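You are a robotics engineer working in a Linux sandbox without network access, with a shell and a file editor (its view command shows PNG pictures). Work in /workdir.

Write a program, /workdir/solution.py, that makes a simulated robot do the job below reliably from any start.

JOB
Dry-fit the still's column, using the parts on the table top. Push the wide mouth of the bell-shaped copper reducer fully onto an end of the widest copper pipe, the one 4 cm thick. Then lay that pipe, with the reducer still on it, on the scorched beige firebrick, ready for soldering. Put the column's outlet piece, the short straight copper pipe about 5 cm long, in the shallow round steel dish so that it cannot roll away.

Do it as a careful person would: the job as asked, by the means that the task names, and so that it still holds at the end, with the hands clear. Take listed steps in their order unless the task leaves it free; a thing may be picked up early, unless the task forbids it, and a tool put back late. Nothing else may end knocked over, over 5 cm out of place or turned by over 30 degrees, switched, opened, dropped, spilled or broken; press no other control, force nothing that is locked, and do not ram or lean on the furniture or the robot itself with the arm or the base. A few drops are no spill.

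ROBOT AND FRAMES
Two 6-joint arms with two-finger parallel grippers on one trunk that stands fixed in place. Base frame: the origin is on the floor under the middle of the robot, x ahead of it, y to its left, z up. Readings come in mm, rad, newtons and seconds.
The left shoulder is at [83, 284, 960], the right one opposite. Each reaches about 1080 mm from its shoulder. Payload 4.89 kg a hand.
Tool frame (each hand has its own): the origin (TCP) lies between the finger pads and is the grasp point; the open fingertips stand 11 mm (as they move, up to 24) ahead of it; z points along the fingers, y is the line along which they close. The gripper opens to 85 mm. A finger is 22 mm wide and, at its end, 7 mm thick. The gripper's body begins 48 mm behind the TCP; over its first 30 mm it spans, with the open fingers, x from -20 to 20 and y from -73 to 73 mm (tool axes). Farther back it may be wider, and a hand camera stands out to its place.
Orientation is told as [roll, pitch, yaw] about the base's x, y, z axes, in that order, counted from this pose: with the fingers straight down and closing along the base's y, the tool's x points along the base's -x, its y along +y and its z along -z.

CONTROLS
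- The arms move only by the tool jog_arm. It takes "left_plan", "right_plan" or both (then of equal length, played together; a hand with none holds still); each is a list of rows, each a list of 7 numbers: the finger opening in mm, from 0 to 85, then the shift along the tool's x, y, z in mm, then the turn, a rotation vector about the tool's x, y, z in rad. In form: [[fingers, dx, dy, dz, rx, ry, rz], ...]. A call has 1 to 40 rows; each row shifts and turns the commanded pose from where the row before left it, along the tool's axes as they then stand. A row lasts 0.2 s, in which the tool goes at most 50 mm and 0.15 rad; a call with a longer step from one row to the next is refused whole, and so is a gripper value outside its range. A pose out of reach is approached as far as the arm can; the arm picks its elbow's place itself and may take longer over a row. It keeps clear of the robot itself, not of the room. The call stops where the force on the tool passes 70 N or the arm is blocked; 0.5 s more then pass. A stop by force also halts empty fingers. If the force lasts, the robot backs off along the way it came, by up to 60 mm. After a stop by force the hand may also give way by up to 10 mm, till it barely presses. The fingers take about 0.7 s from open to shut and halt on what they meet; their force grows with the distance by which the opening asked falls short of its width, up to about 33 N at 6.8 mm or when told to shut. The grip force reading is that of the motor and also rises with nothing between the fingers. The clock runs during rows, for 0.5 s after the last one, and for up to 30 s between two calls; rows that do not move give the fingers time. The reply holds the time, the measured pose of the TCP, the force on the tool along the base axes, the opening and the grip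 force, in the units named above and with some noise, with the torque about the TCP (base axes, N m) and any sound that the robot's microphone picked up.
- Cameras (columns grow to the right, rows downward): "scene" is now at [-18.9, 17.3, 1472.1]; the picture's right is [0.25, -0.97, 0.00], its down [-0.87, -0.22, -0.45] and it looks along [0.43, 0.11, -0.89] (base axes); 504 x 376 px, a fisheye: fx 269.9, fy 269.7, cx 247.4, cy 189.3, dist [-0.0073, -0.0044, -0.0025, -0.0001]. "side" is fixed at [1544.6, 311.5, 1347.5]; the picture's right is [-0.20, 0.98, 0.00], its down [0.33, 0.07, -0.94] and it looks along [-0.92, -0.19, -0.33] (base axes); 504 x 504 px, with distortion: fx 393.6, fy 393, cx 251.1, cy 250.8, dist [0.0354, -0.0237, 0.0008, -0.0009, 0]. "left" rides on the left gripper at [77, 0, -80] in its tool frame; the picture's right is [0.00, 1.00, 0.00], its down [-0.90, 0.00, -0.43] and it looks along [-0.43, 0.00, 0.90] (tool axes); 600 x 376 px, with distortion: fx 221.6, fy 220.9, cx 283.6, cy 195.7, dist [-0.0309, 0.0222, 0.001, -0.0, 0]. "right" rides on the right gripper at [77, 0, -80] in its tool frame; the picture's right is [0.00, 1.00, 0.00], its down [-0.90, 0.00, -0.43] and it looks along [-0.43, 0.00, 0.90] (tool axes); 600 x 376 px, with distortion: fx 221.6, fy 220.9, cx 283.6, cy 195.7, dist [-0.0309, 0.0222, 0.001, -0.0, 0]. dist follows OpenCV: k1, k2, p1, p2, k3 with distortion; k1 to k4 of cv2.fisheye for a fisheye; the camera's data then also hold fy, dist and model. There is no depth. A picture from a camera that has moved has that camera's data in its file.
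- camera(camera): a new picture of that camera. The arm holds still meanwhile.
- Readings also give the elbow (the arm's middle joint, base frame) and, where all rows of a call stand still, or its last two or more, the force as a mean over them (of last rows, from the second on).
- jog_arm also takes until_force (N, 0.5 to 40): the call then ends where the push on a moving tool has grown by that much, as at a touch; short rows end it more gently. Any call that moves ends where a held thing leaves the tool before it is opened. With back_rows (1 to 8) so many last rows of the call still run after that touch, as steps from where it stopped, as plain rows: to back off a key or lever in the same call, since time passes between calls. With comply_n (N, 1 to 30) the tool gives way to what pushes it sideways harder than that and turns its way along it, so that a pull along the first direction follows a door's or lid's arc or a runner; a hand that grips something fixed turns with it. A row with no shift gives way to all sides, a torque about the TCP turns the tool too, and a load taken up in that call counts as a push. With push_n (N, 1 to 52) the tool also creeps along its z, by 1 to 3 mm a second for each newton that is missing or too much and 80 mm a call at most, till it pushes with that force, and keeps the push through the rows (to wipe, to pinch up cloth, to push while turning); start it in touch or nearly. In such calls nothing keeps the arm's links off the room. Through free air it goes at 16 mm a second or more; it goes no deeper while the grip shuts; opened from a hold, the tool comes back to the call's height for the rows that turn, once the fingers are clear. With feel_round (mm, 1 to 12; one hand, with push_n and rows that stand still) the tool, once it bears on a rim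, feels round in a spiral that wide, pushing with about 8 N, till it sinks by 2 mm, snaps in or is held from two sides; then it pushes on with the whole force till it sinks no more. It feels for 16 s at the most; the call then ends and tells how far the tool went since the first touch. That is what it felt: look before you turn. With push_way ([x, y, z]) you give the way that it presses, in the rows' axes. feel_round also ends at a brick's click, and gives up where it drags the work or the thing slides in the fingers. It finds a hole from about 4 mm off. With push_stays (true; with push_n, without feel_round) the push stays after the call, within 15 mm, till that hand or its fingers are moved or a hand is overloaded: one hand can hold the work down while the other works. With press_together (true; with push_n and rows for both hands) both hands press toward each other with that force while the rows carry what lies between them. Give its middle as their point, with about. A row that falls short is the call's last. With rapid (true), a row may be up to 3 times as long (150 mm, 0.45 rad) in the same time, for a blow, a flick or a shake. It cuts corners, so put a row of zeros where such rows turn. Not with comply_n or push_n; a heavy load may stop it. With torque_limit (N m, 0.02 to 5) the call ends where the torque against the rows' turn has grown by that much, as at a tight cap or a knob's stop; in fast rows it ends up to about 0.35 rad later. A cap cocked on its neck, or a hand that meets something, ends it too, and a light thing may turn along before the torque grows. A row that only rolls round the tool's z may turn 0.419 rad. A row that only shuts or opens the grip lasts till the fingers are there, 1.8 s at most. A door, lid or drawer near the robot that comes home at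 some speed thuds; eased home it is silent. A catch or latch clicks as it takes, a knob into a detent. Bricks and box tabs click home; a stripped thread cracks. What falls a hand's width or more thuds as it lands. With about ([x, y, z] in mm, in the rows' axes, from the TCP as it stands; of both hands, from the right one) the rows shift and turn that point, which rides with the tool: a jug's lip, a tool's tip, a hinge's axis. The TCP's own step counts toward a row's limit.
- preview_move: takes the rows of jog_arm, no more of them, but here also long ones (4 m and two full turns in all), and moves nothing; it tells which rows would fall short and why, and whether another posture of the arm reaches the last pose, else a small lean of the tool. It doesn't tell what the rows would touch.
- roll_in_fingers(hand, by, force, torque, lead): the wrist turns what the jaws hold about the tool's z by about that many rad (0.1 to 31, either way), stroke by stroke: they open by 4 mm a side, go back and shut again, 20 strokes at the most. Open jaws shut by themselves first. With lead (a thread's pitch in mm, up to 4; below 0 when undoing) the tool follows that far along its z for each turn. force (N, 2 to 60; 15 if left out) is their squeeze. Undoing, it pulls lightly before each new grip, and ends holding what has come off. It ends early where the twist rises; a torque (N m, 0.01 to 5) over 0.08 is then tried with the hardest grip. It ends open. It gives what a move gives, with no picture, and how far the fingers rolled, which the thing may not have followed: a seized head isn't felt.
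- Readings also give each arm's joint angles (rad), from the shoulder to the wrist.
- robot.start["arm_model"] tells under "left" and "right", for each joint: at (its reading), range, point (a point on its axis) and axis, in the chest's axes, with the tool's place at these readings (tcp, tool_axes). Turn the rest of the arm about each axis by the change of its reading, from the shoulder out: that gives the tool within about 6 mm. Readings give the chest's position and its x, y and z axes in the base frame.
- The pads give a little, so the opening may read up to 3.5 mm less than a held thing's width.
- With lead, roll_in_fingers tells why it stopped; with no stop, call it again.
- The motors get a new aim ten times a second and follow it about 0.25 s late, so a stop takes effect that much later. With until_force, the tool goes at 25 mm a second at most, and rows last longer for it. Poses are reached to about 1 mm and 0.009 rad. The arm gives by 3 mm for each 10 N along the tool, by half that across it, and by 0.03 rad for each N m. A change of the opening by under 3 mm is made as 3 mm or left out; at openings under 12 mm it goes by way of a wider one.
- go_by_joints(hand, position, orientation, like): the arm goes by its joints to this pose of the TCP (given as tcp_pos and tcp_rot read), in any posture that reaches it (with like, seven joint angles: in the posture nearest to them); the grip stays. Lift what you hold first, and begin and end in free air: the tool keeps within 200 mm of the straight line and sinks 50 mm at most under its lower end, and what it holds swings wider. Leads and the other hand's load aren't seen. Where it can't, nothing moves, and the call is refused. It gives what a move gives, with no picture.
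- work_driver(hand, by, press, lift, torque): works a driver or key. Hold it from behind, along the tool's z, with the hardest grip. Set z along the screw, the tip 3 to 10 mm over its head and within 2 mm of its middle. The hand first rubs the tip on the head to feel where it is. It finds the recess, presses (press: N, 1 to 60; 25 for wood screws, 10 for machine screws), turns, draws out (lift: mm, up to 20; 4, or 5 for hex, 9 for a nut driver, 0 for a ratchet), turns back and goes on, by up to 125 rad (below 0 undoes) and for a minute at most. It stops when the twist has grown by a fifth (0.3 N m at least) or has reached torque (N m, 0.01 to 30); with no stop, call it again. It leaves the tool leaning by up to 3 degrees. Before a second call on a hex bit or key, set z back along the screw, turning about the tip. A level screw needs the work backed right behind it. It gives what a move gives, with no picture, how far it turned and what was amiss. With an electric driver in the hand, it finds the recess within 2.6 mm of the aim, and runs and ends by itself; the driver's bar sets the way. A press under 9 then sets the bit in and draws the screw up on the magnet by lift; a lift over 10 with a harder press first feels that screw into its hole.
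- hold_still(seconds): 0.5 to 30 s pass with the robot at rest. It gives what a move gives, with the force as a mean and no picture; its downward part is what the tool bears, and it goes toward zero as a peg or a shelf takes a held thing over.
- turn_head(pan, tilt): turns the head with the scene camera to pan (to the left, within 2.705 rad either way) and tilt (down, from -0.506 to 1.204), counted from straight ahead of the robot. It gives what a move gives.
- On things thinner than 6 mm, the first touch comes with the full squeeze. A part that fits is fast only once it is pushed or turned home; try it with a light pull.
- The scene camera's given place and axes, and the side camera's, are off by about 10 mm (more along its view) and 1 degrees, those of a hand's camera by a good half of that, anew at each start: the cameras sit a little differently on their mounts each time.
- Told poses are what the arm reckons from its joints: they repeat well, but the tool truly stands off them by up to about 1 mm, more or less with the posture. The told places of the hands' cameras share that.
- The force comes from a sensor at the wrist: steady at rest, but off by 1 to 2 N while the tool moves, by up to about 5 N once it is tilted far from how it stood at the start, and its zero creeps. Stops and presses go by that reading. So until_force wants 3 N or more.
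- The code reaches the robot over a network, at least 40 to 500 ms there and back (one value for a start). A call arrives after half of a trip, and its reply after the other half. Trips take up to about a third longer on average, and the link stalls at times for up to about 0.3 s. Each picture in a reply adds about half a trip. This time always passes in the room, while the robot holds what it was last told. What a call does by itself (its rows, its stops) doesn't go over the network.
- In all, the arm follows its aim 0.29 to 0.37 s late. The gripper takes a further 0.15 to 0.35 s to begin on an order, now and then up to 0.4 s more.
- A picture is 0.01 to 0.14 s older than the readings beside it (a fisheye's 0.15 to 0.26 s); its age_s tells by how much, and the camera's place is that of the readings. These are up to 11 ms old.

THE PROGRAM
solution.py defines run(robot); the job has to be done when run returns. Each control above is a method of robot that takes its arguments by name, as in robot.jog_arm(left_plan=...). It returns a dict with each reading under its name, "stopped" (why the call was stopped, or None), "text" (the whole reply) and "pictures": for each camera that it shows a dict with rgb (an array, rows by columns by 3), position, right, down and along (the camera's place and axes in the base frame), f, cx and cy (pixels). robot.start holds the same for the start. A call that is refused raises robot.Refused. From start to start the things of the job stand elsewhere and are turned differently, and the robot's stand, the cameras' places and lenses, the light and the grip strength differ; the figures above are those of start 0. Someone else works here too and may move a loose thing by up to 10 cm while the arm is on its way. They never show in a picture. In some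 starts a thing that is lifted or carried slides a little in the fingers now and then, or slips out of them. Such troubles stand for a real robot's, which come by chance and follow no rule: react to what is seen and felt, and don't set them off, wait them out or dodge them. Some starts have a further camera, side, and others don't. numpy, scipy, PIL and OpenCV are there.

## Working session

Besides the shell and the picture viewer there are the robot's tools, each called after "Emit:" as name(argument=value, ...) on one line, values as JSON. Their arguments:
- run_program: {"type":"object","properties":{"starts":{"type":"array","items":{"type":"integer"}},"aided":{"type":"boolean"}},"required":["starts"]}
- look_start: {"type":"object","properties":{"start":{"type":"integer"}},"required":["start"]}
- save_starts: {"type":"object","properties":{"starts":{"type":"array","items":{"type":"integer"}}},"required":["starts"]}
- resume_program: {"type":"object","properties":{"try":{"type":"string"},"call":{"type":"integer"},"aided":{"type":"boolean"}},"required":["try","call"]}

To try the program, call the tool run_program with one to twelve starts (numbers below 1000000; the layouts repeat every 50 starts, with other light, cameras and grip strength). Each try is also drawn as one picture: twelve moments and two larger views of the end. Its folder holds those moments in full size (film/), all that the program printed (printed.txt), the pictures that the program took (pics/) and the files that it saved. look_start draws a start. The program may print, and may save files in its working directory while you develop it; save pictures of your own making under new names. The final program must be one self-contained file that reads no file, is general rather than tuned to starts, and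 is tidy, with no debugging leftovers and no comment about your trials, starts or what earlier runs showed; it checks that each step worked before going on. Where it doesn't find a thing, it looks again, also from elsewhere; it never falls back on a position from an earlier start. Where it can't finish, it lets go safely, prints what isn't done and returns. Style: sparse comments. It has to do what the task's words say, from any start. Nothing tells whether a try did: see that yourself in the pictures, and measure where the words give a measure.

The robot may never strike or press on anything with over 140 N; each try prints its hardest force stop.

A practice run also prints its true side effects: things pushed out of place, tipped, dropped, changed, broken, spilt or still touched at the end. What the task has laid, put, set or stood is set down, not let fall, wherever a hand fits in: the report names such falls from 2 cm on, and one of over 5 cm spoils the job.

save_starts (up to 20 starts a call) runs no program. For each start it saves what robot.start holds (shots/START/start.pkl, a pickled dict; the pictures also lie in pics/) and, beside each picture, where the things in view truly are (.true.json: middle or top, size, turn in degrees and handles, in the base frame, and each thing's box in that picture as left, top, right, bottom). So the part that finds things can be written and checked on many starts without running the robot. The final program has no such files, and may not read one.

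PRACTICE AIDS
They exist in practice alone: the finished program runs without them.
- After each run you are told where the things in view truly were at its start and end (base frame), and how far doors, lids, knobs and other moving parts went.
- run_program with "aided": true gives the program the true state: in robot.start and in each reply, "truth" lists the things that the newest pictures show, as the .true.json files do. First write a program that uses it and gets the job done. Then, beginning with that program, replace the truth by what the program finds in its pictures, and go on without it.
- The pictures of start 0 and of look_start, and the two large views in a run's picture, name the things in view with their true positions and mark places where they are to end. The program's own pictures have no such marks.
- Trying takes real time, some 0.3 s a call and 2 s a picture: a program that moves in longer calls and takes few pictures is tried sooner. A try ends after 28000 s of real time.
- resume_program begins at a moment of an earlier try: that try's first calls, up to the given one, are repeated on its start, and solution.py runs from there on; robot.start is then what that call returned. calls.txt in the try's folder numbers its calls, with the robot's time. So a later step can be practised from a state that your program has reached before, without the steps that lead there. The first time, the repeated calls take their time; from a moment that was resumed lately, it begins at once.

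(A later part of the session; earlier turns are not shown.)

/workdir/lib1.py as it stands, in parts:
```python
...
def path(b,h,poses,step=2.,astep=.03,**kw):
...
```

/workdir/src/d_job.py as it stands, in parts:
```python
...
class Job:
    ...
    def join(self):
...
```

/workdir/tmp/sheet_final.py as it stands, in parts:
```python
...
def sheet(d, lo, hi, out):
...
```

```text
truly, at the end (base frame, mm): wide copper pipe middle [540.0, -377.0, 942.0], turned 179.0 degrees; firebrick top [550.0, -380.0, 922.0], turned 90.0 degrees; short copper pipe middle [535.0, 466.0, 912.0], turned -4.0 degrees; steel parts dish middle [535.0, 468.0, 912.0], turned -166.0 degrees; firebrick middle [550.0, -380.0, 906.0], turned 90.0 degrees; copper tee middle [679.0, 461.0, 909.0], turned -39.0 degrees; tenth bend of the large copper sheet middle [678.0, 417.0, 890.0], turned to -0.0 degrees (shut 0.0, open 45.0); copper tee middle [702.0, 441.0, 902.0], turned -35.0 degrees; eleventh bend of the large copper sheet middle [678.0, 474.0, 890.0], turned to 0.0 degrees (shut 0.0, open 45.0); ninth bend of the large copper sheet middle [677.0, 361.0, 890.0], turned to -0.0 degrees (shut 0.0, open 45.0); copper reducer coupling middle [542.0, -216.0, 942.0], turned -1.0 degrees; twelfth bend of the large copper sheet middle [678.0, 531.0, 890.0], turned to -0.0 degrees (shut 0.0, open 45.0); medium copper pipe middle [576.0, 242.0, 902.0], turned -23.0 degrees; eighth bend of the large copper sheet middle [677.0, 304.0, 890.0], turned to -0.0 degrees (shut 0.0, open 45.0); right-angle copper elbow middle [769.0, 469.0, 900.0], turned 28.0 degrees; shallow copper elbow middle [767.0, 382.0, 900.0], turned -158.0 degrees
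truly, parts that move: first bend of the large copper sheet turns from 0 (shut) to 45 (open) degrees: -0 at the start, -0 to -0 on the way, -0 at the end; second bend of the large copper sheet turns from 0 (shut) to 45 (open) degrees: -0 at the start, -0 to -0 on the way, -0 at the end; third bend of the large copper sheet turns from 0 (shut) to 45 (open) degrees: 0 at the start, 0 to 0 on the way, 0 at the end; fourth bend of the large copper sheet turns from 0 (shut) to 45 (open) degrees: -0 at the start, -0 to -0 on the way, 0 at the end; fifth bend of the large copper sheet turns from 0 (shut) to 45 (open) degrees: -0 at the start, -0 to -0 on the way, -0 at the end; eighth bend of the large copper sheet turns from 0 (shut) to 45 (open) degrees: -0 at the start, -0 to -0 on the way, -0 at the end; seventh bend of the large copper sheet turns from 0 (shut) to 45 (open) degrees: 0 at the start, 0 to 0 on the way, 0 at the end; ninth bend of the large copper sheet turns from 0 (shut) to 45 (open) degrees: -0 at the start, -0 to -0 on the way, -0 at the end
Done.

start 223: the program ran to its end; ended at 250 s after 151 calls; force stops 0; side effects: none; picture: runs/038_start223/film.png
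truly, at the start (base frame, mm): wide copper pipe middle [703.0, 37.0, 911.0], turned -94.0 degrees; firebrick top [600.0, -330.0, 922.0], turned 90.0 degrees; short copper pipe middle [864.0, 280.0, 898.0], turned -5.0 degrees; steel parts dish middle [569.0, 524.0, 912.0], turned 94.0 degrees; medium copper pipe middle [626.0, 292.0, 901.0], turned -23.0 degrees; firebrick middle [600.0, -330.0, 906.0], turned 90.0 degrees; first bend of the large copper sheet middle [728.0, -100.0, 890.0], turned to -0.0 degrees (shut 0.0, open 45.0); second bend of the large copper sheet middle [728.0, -43.0, 890.0], turned to -0.0 degrees (shut 0.0, open 45.0); 29 cm thin copper pipe middle [688.0, 254.0, 898.0], turned -22.0 degrees; third bend of the large copper sheet middle [728.0, 14.0, 890.0], turned to 0.0 degrees (shut 0.0, open 45.0); eighth bend of the large copper sheet middle [728.0, 354.0, 890.0], turned to -0.0 degrees (shut 0.0, open 45.0); ninth bend of the large copper sheet middle [728.0, 411.0, 890.0], turned to -0.0 degrees (shut 0.0, open 45.0); seventh bend of the large copper sheet middle [728.0, 297.0, 890.0], turned to 0.0 degrees (shut 0.0, open 45.0); tenth bend of the large copper sheet middle [728.0, 468.0, 890.0], turned to -0.0 degrees (shut 0.0, open 45.0); large copper sheet middle [728.0, 241.0, 890.0], turned 90.0 degrees; copper tee middle [727.0, 513.0, 909.0], turned -40.0 degrees
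truly, at the end (base frame, mm): wide copper pipe middle [601.0, -325.0, 942.0], turned 0.0 degrees; firebrick top [600.0, -330.0, 922.0], turned 90.0 degrees; short copper pipe middle [570.0, 523.0, 912.0], turned -5.0 degrees; steel parts dish middle [569.0, 524.0, 912.0], turned 94.0 degrees; firebrick middle [600.0, -330.0, 906.0], turned 90.0 degrees; medium copper pipe middle [626.0, 292.0, 901.0], turned -23.0 degrees; ninth bend of the large copper sheet middle [728.0, 411.0, 890.0], turned to -0.0 degrees (shut 0.0, open 45.0); copper tee middle [727.0, 513.0, 909.0], turned -40.0 degrees; tenth bend of the large copper sheet middle [728.0, 468.0, 890.0], turned to -0.0 degrees (shut 0.0, open 45.0); eighth bend of the large copper sheet middle [728.0, 354.0, 890.0], turned to -0.0 degrees (shut 0.0, open 45.0); copper tee middle [752.0, 492.0, 902.0], turned -35.0 degrees; eleventh bend of the large copper sheet middle [728.0, 524.0, 890.0], turned to -0.0 degrees (shut 0.0, open 45.0); 29 cm thin copper pipe middle [688.0, 254.0, 898.0], turned -22.0 degrees; seventh bend of the large copper sheet middle [728.0, 297.0, 890.0], turned to 0.0 degrees (shut 0.0, open 45.0); copper reducer coupling middle [600.0, -164.0, 942.0], turned 0.0 degrees; twelfth bend of the large copper sheet middle [728.0, 581.0, 890.0], turned to -0.0 degrees (shut 0.0, open 45.0)
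truly, parts that move: first bend of the large copper sheet turns from 0 (shut) to 45 (open) degrees: -0 at the start, -0 to -0 on the way, -0 at the end; second bend of the large copper sheet turns from 0 (shut) to 45 (open) degrees: -0 at the start, -0 to -0 on the way, -0 at the end; third bend of the large copper sheet turns from 0 (shut) to 45 (open) degrees: 0 at the start, 0 to 0 on the way, 0 at the end; eighth bend of the large copper sheet turns from 0 (shut) to 45 (open) degrees: -0 at the start, -0 to -0 on the way, -0 at the end; ninth bend of the large copper sheet turns from 0 (shut) to 45 (open) degrees: -0 at the start, -0 to -0 on the way, -0 at the end; seventh bend of the large copper sheet turns from 0 (shut) to 45 (open) degrees: 0 at the start, 0 to 0 on the way, 0 at the end; tenth bend of the large copper sheet turns from 0 (shut) to 45 (open) degrees: -0 at the start, -0 to -0 on the way, -0 at the end; fifth bend of the large copper sheet turns from 0 (shut) to 45 (open) degrees: -0 at the start, -0 to -0 on the way, -0 at the end
Done.

start 228: the program ran to its end; ended at 288 s after 157 calls; force stops 0; side effects: none; picture: runs/038_start228/film.png
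truly, at the start (base frame, mm): wide copper pipe middle [703.0, -13.0, 911.0], turned -94.0 degrees; firebrick top [600.0, -380.0, 922.0], turned 90.0 degrees; short copper pipe middle [864.0, 230.0, 898.0], turned -5.0 degrees; steel parts dish middle [587.0, 472.0, 912.0], turned -1.0 degrees; medium copper pipe middle [626.0, 242.0, 901.0], turned -23.0 degrees; 29 cm thin copper pipe middle [688.0, 204.0, 898.0], turned -22.0 degrees; seventh bend of the large copper sheet middle [728.0, 247.0, 890.0], turned to 0.0 degrees (shut 0.0, open 45.0); large copper sheet middle [728.0, 191.0, 890.0], turned 90.0 degrees; eighth bend of the large copper sheet middle [728.0, 304.0, 890.0], turned to -0.0 degrees (shut 0.0, open 45.0); firebrick middle [600.0, -380.0, 906.0], turned 90.0 degrees; sixth bend of the large copper sheet middle [728.0, 134.0, 890.0], turned to 0.0 degrees (shut 0.0, open 45.0); ninth bend of the large copper sheet middle [728.0, 361.0, 890.0], turned to -0.0 degrees (shut 0.0, open 45.0); first bend of the large copper sheet middle [728.0, -150.0, 890.0], turned to -0.0 degrees (shut 0.0, open 45.0); second bend of the large copper sheet middle [728.0, -93.0, 890.0], turned to -0.0 degrees (shut 0.0, open 45.0); fifth bend of the large copper sheet middle [728.0, 77.0, 890.0], turned to -0.0 degrees (shut 0.0, open 45.0); tenth bend of the large copper sheet middle [728.0, 418.0, 890.0], turned to -0.0 degrees (shut 0.0, open 45.0)
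truly, at the end (base frame, mm): wide copper pipe middle [600.0, -376.0, 942.0], turned -1.0 degrees; firebrick top [600.0, -380.0, 922.0], turned 90.0 degrees; short copper pipe middle [586.0, 471.0, 912.0], turned -6.0 degrees; steel parts dish middle [587.0, 472.0, 912.0], turned -1.0 degrees; firebrick middle [600.0, -380.0, 906.0], turned 90.0 degrees; copper reducer coupling middle [601.0, -215.0, 942.0], turned -1.0 degrees; copper tee middle [727.0, 463.0, 909.0], turned -40.0 degrees; tenth bend of the large copper sheet middle [728.0, 418.0, 890.0], turned to -0.0 degrees (shut 0.0, open 45.0); eleventh bend of the large copper sheet middle [728.0, 474.0, 890.0], turned to -0.0 degrees (shut 0.0, open 45.0); medium copper pipe middle [626.0, 242.0, 901.0], turned -23.0 degrees; copper tee middle [752.0, 442.0, 902.0], turned -35.0 degrees; ninth bend of the large copper sheet middle [728.0, 361.0, 890.0], turned to -0.0 degrees (shut 0.0, open 45.0); twelfth bend of the large copper sheet middle [728.0, 531.0, 890.0], turned to -0.0 degrees (shut 0.0, open 45.0); eighth bend of the large copper sheet middle [728.0, 304.0, 890.0], turned to -0.0 degrees (shut 0.0, open 45.0); flat copper ring middle [558.0, 676.0, 890.0], turned 90.0 degrees; seventh bend of the large copper sheet middle [728.0, 247.0, 890.0], turned to 0.0 degrees (shut 0.0, open 45.0)
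truly, parts that move: seventh bend of the large copper sheet turns from 0 (shut) to 45 (open) degrees: 0 at the start, 0 to 0 on the way, 0 at the end; eighth bend of the large copper sheet turns from 0 (shut) to 45 (open) degrees: -0 at the start, -0 to -0 on the way, -0 at the end; sixth bend of the large copper sheet turns from 0 (shut) to 45 (open) degrees: 0 at the start, 0 to 0 on the way, 0 at the end; ninth bend of the large copper sheet turns from 0 (shut) to 45 (open) degrees: -0 at the start, -0 to -0 on the way, -0 at the end; first bend of the large copper sheet turns from 0 (shut) to 45 (open) degrees: -0 at the start, -0 to -0 on the way, -0 at the end; second bend of the large copper sheet turns from 0 (shut) to 45 (open) degrees: -0 at the start, -0 to -0 on the way, -0 at the end; fifth bend of the large copper sheet turns from 0 (shut) to 45 (open) degrees: -0 at the start, -0 to -0 on the way, -0 at the end; tenth bend of the large copper sheet turns from 0 (shut) to 45 (open) degrees: -0 at the start, -0 to -0 on the way, -0 at the end
Done.

start 241: the program ran to its end; ended at 381 s after 204 calls; force stops 0; side effects: none; picture: runs/038_start241/film.png
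truly, at the start (base frame, mm): wide copper pipe middle [703.0, -63.0, 911.0], turned -94.0 degrees; firebrick top [600.0, -430.0, 922.0], turned 90.0 degrees; short copper pipe middle [864.0, 180.0, 898.0], turned -5.0 degrees; steel parts dish middle [597.0, 398.0, 912.0], turned 95.0 degrees; medium copper pipe middle [626.0, 192.0, 901.0], turned -23.0 degrees; 29 cm thin copper pipe middle [688.0, 154.0, 898.0], turned -22.0 degrees; eighth bend of the large copper sheet middle [728.0, 254.0, 890.0], turned to -0.0 degrees (shut 0.0, open 45.0); seventh bend of the large copper sheet middle [728.0, 197.0, 890.0], turned to 0.0 degrees (shut 0.0, open 45.0); ninth bend of the large copper sheet middle [728.0, 311.0, 890.0], turned to -0.0 degrees (shut 0.0, open 45.0); firebrick middle [600.0, -430.0, 906.0], turned 90.0 degrees; first bend of the large copper sheet middle [728.0, -200.0, 890.0], turned to -0.0 degrees (shut 0.0, open 45.0); large copper sheet middle [728.0, 141.0, 890.0], turned 90.0 degrees; tenth bend of the large copper sheet middle [728.0, 368.0, 890.0], turned to -0.0 degrees (shut 0.0, open 45.0); second bend of the large copper sheet middle [728.0, -143.0, 890.0], turned to -0.0 degrees (shut 0.0, open 45.0); copper tee middle [727.0, 413.0, 909.0], turned -40.0 degrees; copper tee middle [752.0, 392.0, 902.0], turned -35.0 degrees
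truly, at the end (base frame, mm): wide copper pipe middle [601.0, -426.0, 942.0], turned 0.0 degrees; firebrick top [600.0, -430.0, 922.0], turned 90.0 degrees; short copper pipe middle [596.0, 397.0, 912.0], turned -5.0 degrees; steel parts dish middle [597.0, 398.0, 912.0], turned 94.0 degrees; firebrick middle [600.0, -430.0, 906.0], turned 90.0 degrees; copper reducer coupling middle [600.0, -266.0, 942.0], turned 0.0 degrees; copper tee middle [727.0, 413.0, 909.0], turned -40.0 degrees; eleventh bend of the large copper sheet middle [728.0, 424.0, 890.0], turned to 0.0 degrees (shut 0.0, open 45.0); twelfth bend of the large copper sheet middle [728.0, 481.0, 890.0], turned to -0.0 degrees (shut 0.0, open 45.0); flat copper ring middle [558.0, 626.0, 890.0], turned 90.0 degrees; tenth bend of the large copper sheet middle [728.0, 368.0, 890.0], turned to -0.0 degrees (shut 0.0, open 45.0); copper tee middle [752.0, 392.0, 902.0], turned -35.0 degrees; ninth bend of the large copper sheet middle [728.0, 311.0, 890.0], turned to -0.0 degrees (shut 0.0, open 45.0); medium copper pipe middle [626.0, 192.0, 901.0], turned -23.0 degrees; eighth bend of the large copper sheet middle [728.0, 254.0, 890.0], turned to -0.0 degrees (shut 0.0, open 45.0); right-angle copper elbow middle [819.0, 419.0, 900.0], turned 28.0 degrees
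truly, parts that move: eighth bend of the large copper sheet turns from 0 (shut) to 45 (open) degrees: -0 at the start, -0 to -0 on the way, -0 at the end; seventh bend of the large copper sheet turns from 0 (shut) to 45 (open) degrees: 0 at the start, 0 to 0 on the way, 0 at the end; ninth bend of the large copper sheet turns from 0 (shut) to 45 (open) degrees: -0 at the start, -0 to -0 on the way, -0 at the end; first bend of the large copper sheet turns from 0 (shut) to 45 (open) degrees: -0 at the start, -0 to -0 on the way, -0 at the end; tenth bend of the large copper sheet turns from 0 (shut) to 45 (open) degrees: -0 at the start, -0 to -0 on the way, -0 at the end; second bend of the large copper sheet turns from 0 (shut) to 45 (open) degrees: -0 at the start, -0 to -0 on the way, -0 at the end; sixth bend of the large copper sheet turns from 0 (shut) to 45 (open) degrees: 0 at the start, 0 to 0 on the way, 0 at the end; fifth bend of the large copper sheet turns from 0 (shut) to 45 (open) degrees: -0 at the start, -0 to -0 on the way, -0 at the end
Done.

start 245: the program ran to its end; ended at 331 s after 171 calls; force stops 0; side effects: none; picture: runs/038_start245/film.png
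truly, at the start (base frame, mm): wide copper pipe middle [653.0, -63.0, 911.0], turned -94.0 degrees; firebrick top [550.0, -430.0, 922.0], turned 90.0 degrees; short copper pipe middle [814.0, 180.0, 898.0], turned -5.0 degrees; steel parts dish middle [528.0, 414.0, 912.0], turned 178.0 degrees; first bend of the large copper sheet middle [678.0, -200.0, 890.0], turned to -0.0 degrees (shut 0.0, open 45.0); second bend of the large copper sheet middle [678.0, -143.0, 890.0], turned to -0.0 degrees (shut 0.0, open 45.0); third bend of the large copper sheet middle [678.0, -86.0, 890.0], turned to 0.0 degrees (shut 0.0, open 45.0); firebrick middle [550.0, -430.0, 906.0], turned 90.0 degrees; medium copper pipe middle [576.0, 192.0, 901.0], turned -23.0 degrees; fourth bend of the large copper sheet middle [678.0, -29.0, 890.0], turned to -0.0 degrees (shut 0.0, open 45.0); 29 cm thin copper pipe middle [638.0, 154.0, 898.0], turned -22.0 degrees; copper reducer coupling middle [724.0, 14.0, 911.0], turned -109.0 degrees; fifth bend of the large copper sheet middle [678.0, 27.0, 890.0], turned to -0.0 degrees (shut 0.0, open 45.0); eighth bend of the large copper sheet middle [678.0, 254.0, 890.0], turned to -0.0 degrees (shut 0.0, open 45.0); ninth bend of the large copper sheet middle [678.0, 311.0, 890.0], turned to -0.0 degrees (shut 0.0, open 45.0); seventh bend of the large copper sheet middle [678.0, 197.0, 890.0], turned to 0.0 degrees (shut 0.0, open 45.0)
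truly, at the end (base frame, mm): wide copper pipe middle [551.0, -428.0, 942.0], turned -180.0 degrees; firebrick top [550.0, -430.0, 922.0], turned 90.0 degrees; short copper pipe middle [529.0, 415.0, 912.0], turned -5.0 degrees; steel parts dish middle [528.0, 414.0, 912.0], turned 178.0 degrees; firebrick middle [550.0, -430.0, 906.0], turned 90.0 degrees; copper reducer coupling middle [549.0, -268.0, 942.0], turned 0.0 degrees; copper tee middle [679.0, 411.0, 909.0], turned -39.0 degrees; eleventh bend of the large copper sheet middle [678.0, 424.0, 890.0], turned to -0.0 degrees (shut 0.0, open 45.0); twelfth bend of the large copper sheet middle [678.0, 481.0, 890.0], turned to -0.0 degrees (shut 0.0, open 45.0); copper tee middle [702.0, 391.0, 902.0], turned -35.0 degrees; tenth bend of the large copper sheet middle [678.0, 368.0, 890.0], turned to -0.0 degrees (shut 0.0, open 45.0); ninth bend of the large copper sheet middle [678.0, 311.0, 890.0], turned to -0.0 degrees (shut 0.0, open 45.0); flat copper ring middle [508.0, 626.0, 890.0], turned 90.0 degrees; right-angle copper elbow middle [769.0, 419.0, 900.0], turned 28.0 degrees; eighth bend of the large copper sheet middle [678.0, 254.0, 890.0], turned to -0.0 degrees (shut 0.0, open 45.0); medium copper pipe middle [576.0, 192.0, 902.0], turned -23.0 degrees
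truly, parts that move: first bend of the large copper sheet turns from 0 (shut) to 45 (open) degrees: -0 at the start, -0 to -0 on the way, -0 at the end; second bend of the large copper sheet turns from 0 (shut) to 45 (open) degrees: -0 at the start, -0 to -0 on the way, -0 at the end; third bend of the large copper sheet turns from 0 (shut) to 45 (open) degrees: 0 at the start, 0 to 0 on the way, -0 at the end; fourth bend of the large copper sheet turns from 0 (shut) to 45 (open) degrees: -0 at the start, -0 to -0 on the way, 0 at the end; fifth bend of the large copper sheet turns from 0 (shut) to 45 (open) degrees: -0 at the start, -0 to -0 on the way, -0 at the end; eighth bend of the large copper sheet turns from 0 (shut) to 45 (open) degrees: -0 at the start, -0 to -0 on the way, -0 at the end; ninth bend of the large copper sheet turns from 0 (shut) to 45 (open) degrees: -0 at the start, -0 to -0 on the way, -0 at the end; seventh bend of the large copper sheet turns from 0 (shut) to 45 (open) degrees: 0 at the start, 0 to 0 on the way, 0 at the end
Done.
```

```bash
cd /workdir; cat tmp/sheet_final.py; head -c 1500 runs/038_start236/calls.txt; ls runs/038_start236/pics | head -5;  ls runs/038_start236/pics | grep -c png
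```

```text
import glob,sys,os
from PIL import Image, ImageDraw
def sheet(d, lo, hi, out):
    fs=sorted(glob.glob(d+'/pics/*_left.png')+glob.glob(d+'/pics/*_right.png'))
    fs=[f for f in fs if not os.path.basename(f).startswith('000')]
    fs=fs[lo:hi]
    W,H=300,188; C=5
    im=Image.new('RGB',(W*C,H*((len(fs)+C-1)//C)))
    for i,f in enumerate(fs):
        p=Image.open(f).convert('RGB').resize((W,H),Image.LANCZOS)
        ImageDraw.Draw(p).text((3,3),os.path.basename(f),fill=(255,255,0))
        im.paste(p,(W*(i%C),H*(i//C)))
    im.save(out); print(out,len(fs))
sheet('runs/026_start40',16,None,'tmp/fs40.png')
sheet('runs/026_start41',32,None,'tmp/fs41.png')
sheet('runs/026_start43',16,46,'tmp/fs43.png')
sheet('runs/026_start44',32,None,'tmp/fs44.png')
sheet('runs/027_start45',32,None,'tmp/fs45.png')
sheet('runs/027_start49',16,31,'tmp/fs49.png')
1 2.1 s jog_arm
2 2.2 s camera
3 2.7 s camera
4 5.8 s jog_arm
5 5.8 s camera
6 6.0 s camera
7 8.7 s jog_arm
8 8.8 s camera
9 9.0 s camera
10 12.1 s jog_arm
11 12.2 s camera
12 12.4 s camera
13 26.6 s jog_arm
14 27.9 s jog_arm
15 28.1 s camera
16 28.2 s camera
17 30.7 s jog_arm
18 30.8 s camera
19 31.0 s camera
20 32.8 s jog_arm
21 32.9 s camera
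22 33.1 s camera
23 36.2 s jog_arm
24 36.3 s camera
25 36.6 s camera
26 69.0 s jog_arm
27 72.6 s jog_arm
28 73.6 s jog_arm
29 73.7 s camera
30 75.3 s jog_arm
31 75.5 s camera
32 76.7 s jog_arm
33 76.8 s camera
34 78.4 s jog_arm
35 78.5 s camera
36 80.9 s jog_arm
37 81.0 s camera
38 82.9 s jog_arm
39 83.0 s camera
40 84.5 s jog_arm
41 84.5 s camera
42 88.1 s jog_arm
43 88.2 s camera
44 90.1 s jog_arm
45 90.2 s camera
46 91.6 s jog_arm
47 91.7 s camera
48 93.4 s jog_arm
49 93.5 s camera
50 97.5 s jog_arm
51 97.7 s camera
52 98.9 s jog_arm
53 100.9 s jog_arm
54 102.2 s jog_arm
55 103.4 s jog_arm
56 105.3 s jog_arm
57 105.4 s camera
58 109.2 s jog_arm
59 110.6 s jog_arm
60 113.5 s jog_arm
61 114.7 s jog_arm
62 114.8 s camera
63 116.2 s jog_arm
64 116.3 s camera
65 117.5 s jog_arm
66 117.6 s camera
67 119.8 s jog_arm
68 121.7 s jog_arm
69 122.6 s jog_arm
70 122.7 s camera
71 126.8 s jog_arm
72 126.8 s camera
73 128.1 s jog_arm
74 130.1 s jog_arm
75 131.4 s jog_arm
76 132.6 s jog_arm
77 134.0 s jog_arm
78 136.0 s jog_arm
79 137.3 s jog_arm
80 138.7 s jog_arm
81 138.8 s camera
82 140.0 s jog_arm
83 140.1 s camera
84 141.8 s jog_arm
85 141.9 s000_left.json
000_left.png
000_right.json
000_right.png
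000_scene.json
137
```

View /workdir/runs/038_start236/film.png

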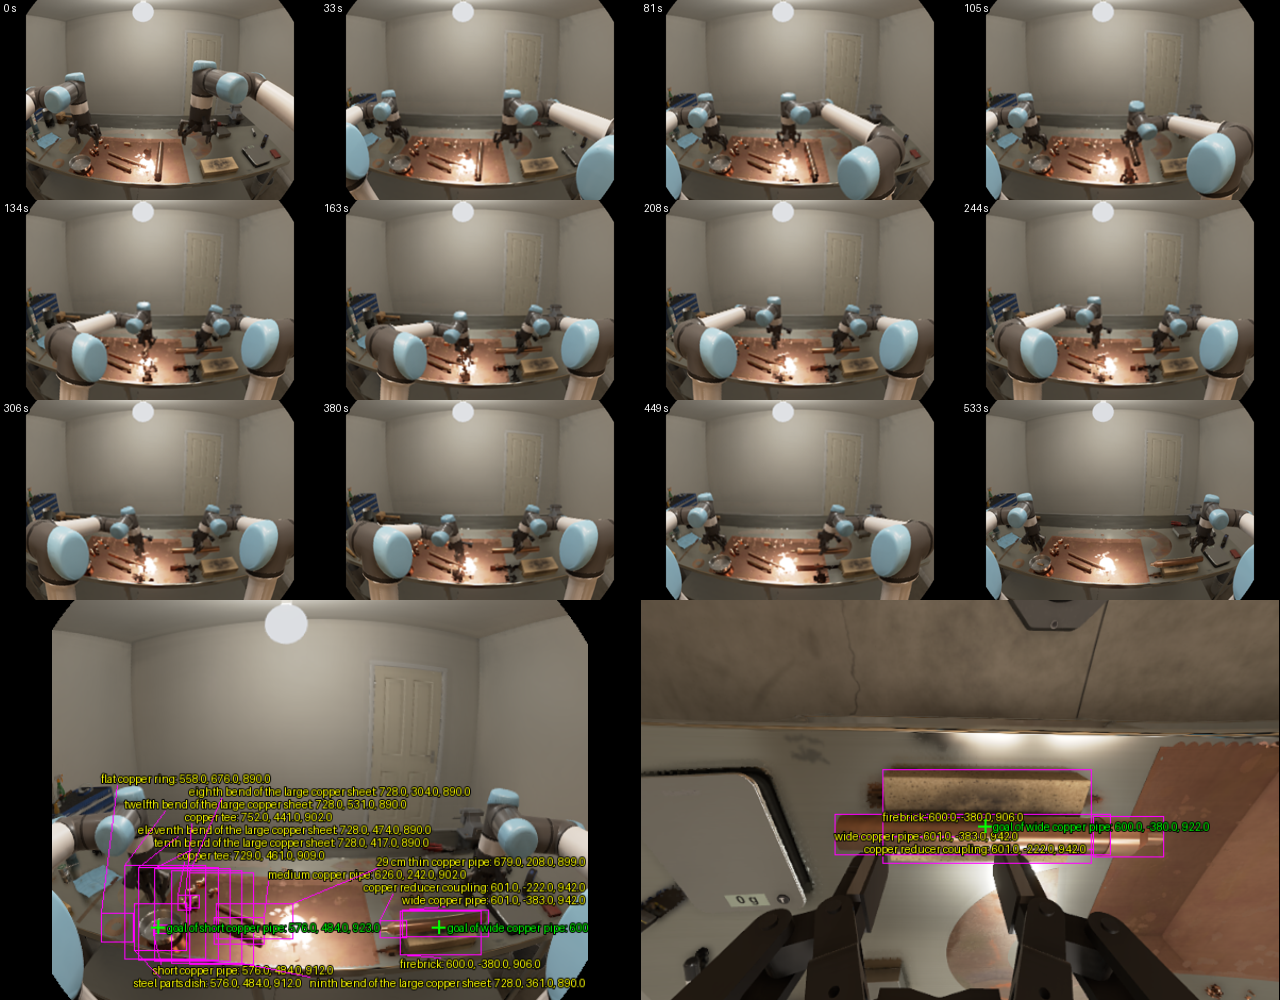

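```bash
cd /workdir; sed -i '/^sheet(/d' tmp/sheet_final.py; python3 - <<'E'
import sys; sys.path.insert(0,'tmp')
from sheet_final import sheet
sheet('runs/038_start236',16,66,'tmp/fs1.png')
sheet('runs/038_start236',66,116,'tmp/fs2.png')
E
```

```text
tmp/fs1.png 50
tmp/fs2.png 50
```

View /workdir/tmp/fs1.png

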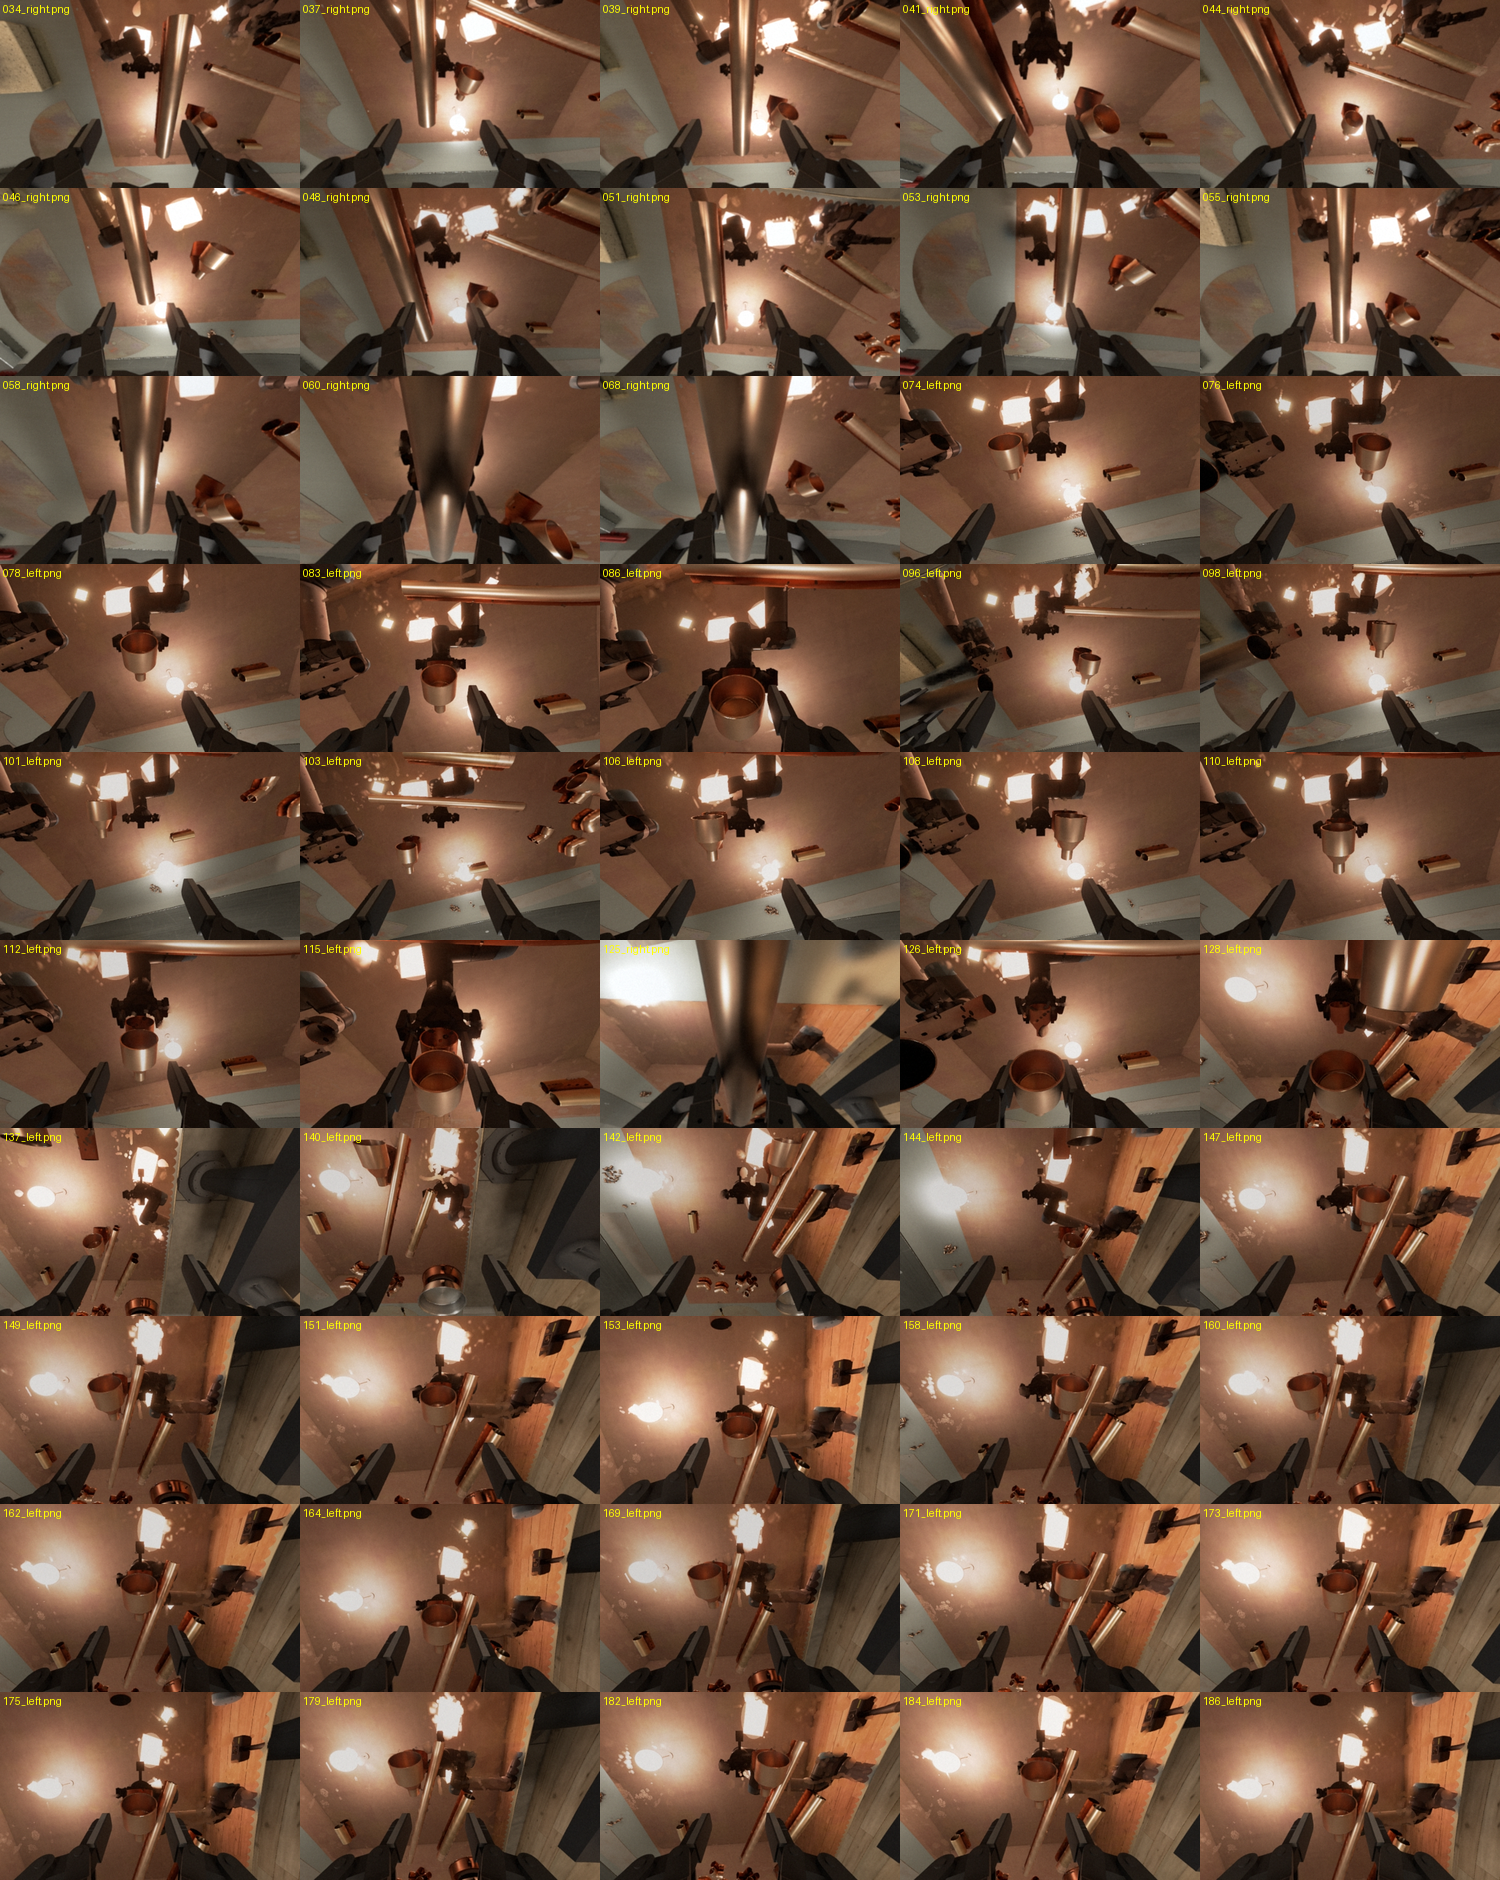

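View /workdir/tmp/fs2.png

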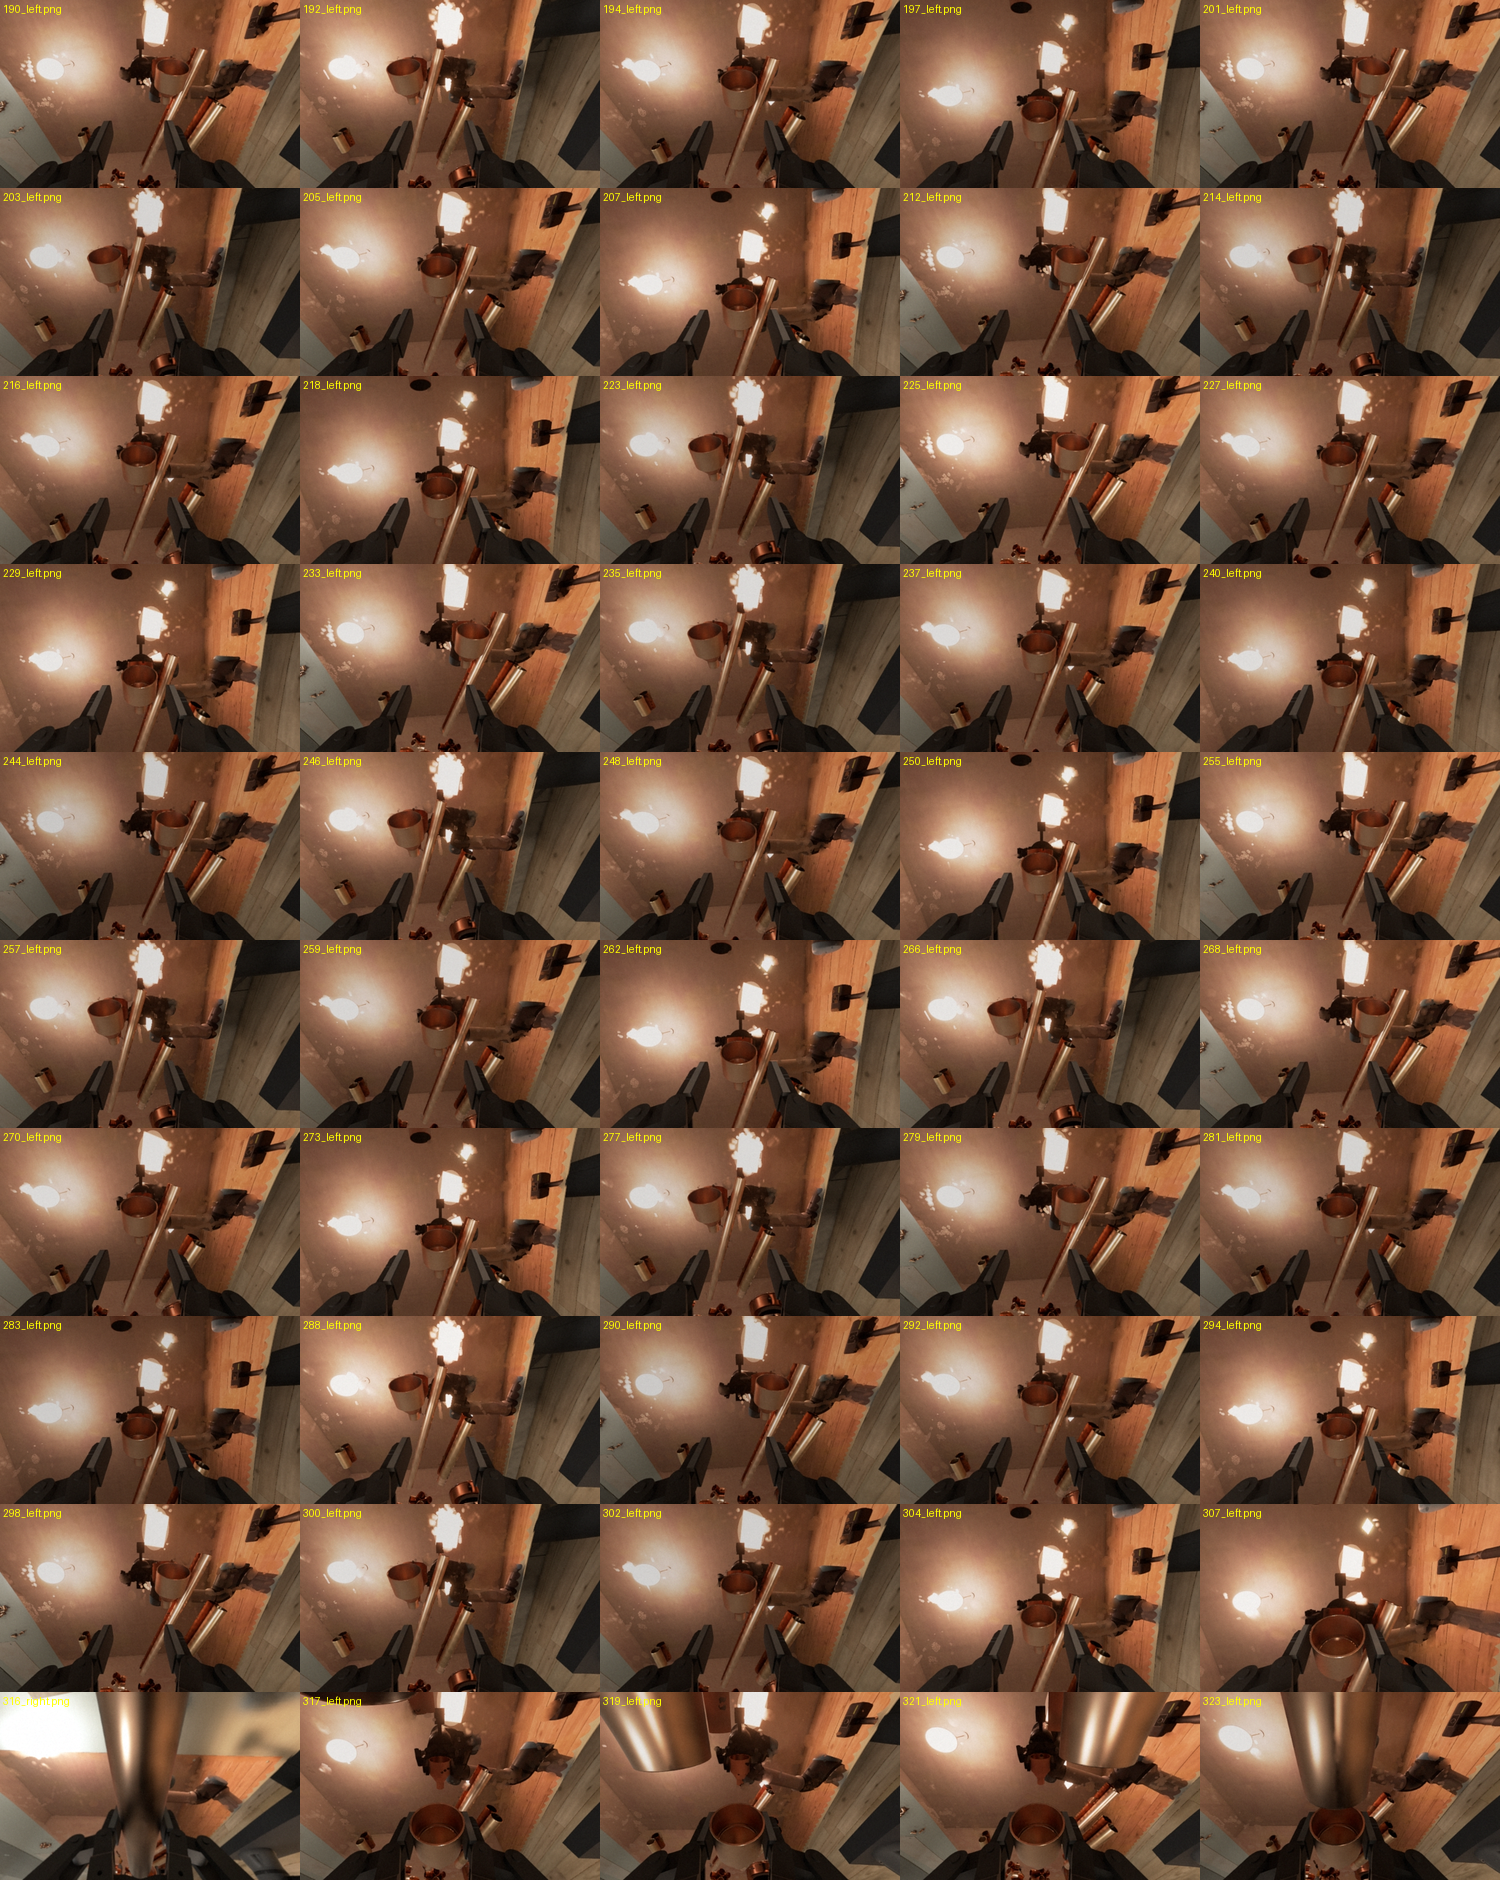

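```bash
cd /workdir; python3 - <<'E'
import sys,glob,json,os; sys.path.insert(0,'tmp')
for s in (233,237,211,218,220,223,228,241,245):
    fs=sorted(glob.glob(f'runs/038_start{s}/pics/*_left.json')+glob.glob(f'runs/038_start{s}/pics/*_right.json'))
    fs=[f for f in fs if not os.path.basename(f).startswith('000')][16:]
    print(s,len(fs),''.join(os.path.basename(f)[4].upper() for f in fs))
from sheet_final import sheet
sheet('runs/038_start241',16,56,'tmp/fs1.png')
E
```

```text
233 36 RRRRRRLLLLLRLLLLRRRRRRRLLLLLLLLLLLLL
237 42 RRRRRRRRRRRRRRRLLLLLRLLLLRRRRRRRLLLLLLLLLL
211 40 RRRRRRRRRRRRRLLLLLRLLLLRRRRRRRLLLLLLLLLL
218 40 RRRRRRRRRRRRRLLLLLRLLLLRRRRRRRLLLLLLLLLL
220 40 RRRRRRRRRRRRRLLLLLRLLLLRRRRRRRLLLLLLLLLL
223 33 RRRRRRLLLLLRLLLLRRRRRRRLLLLLLLLLL
228 33 RRRRRRLLLLLRLLLLRRRRRRRLLLLLLLLLL
241 51 RRRRRRRRRRRRRRRRRRRRRRRRLLLLLRLLLLRRRRRRRLLLLLLLLLL
245 40 RRRRRRRRRRRRRLLLLLRLLLLRRRRRRRLLLLLLLLLL
tmp/fs1.png 40
```

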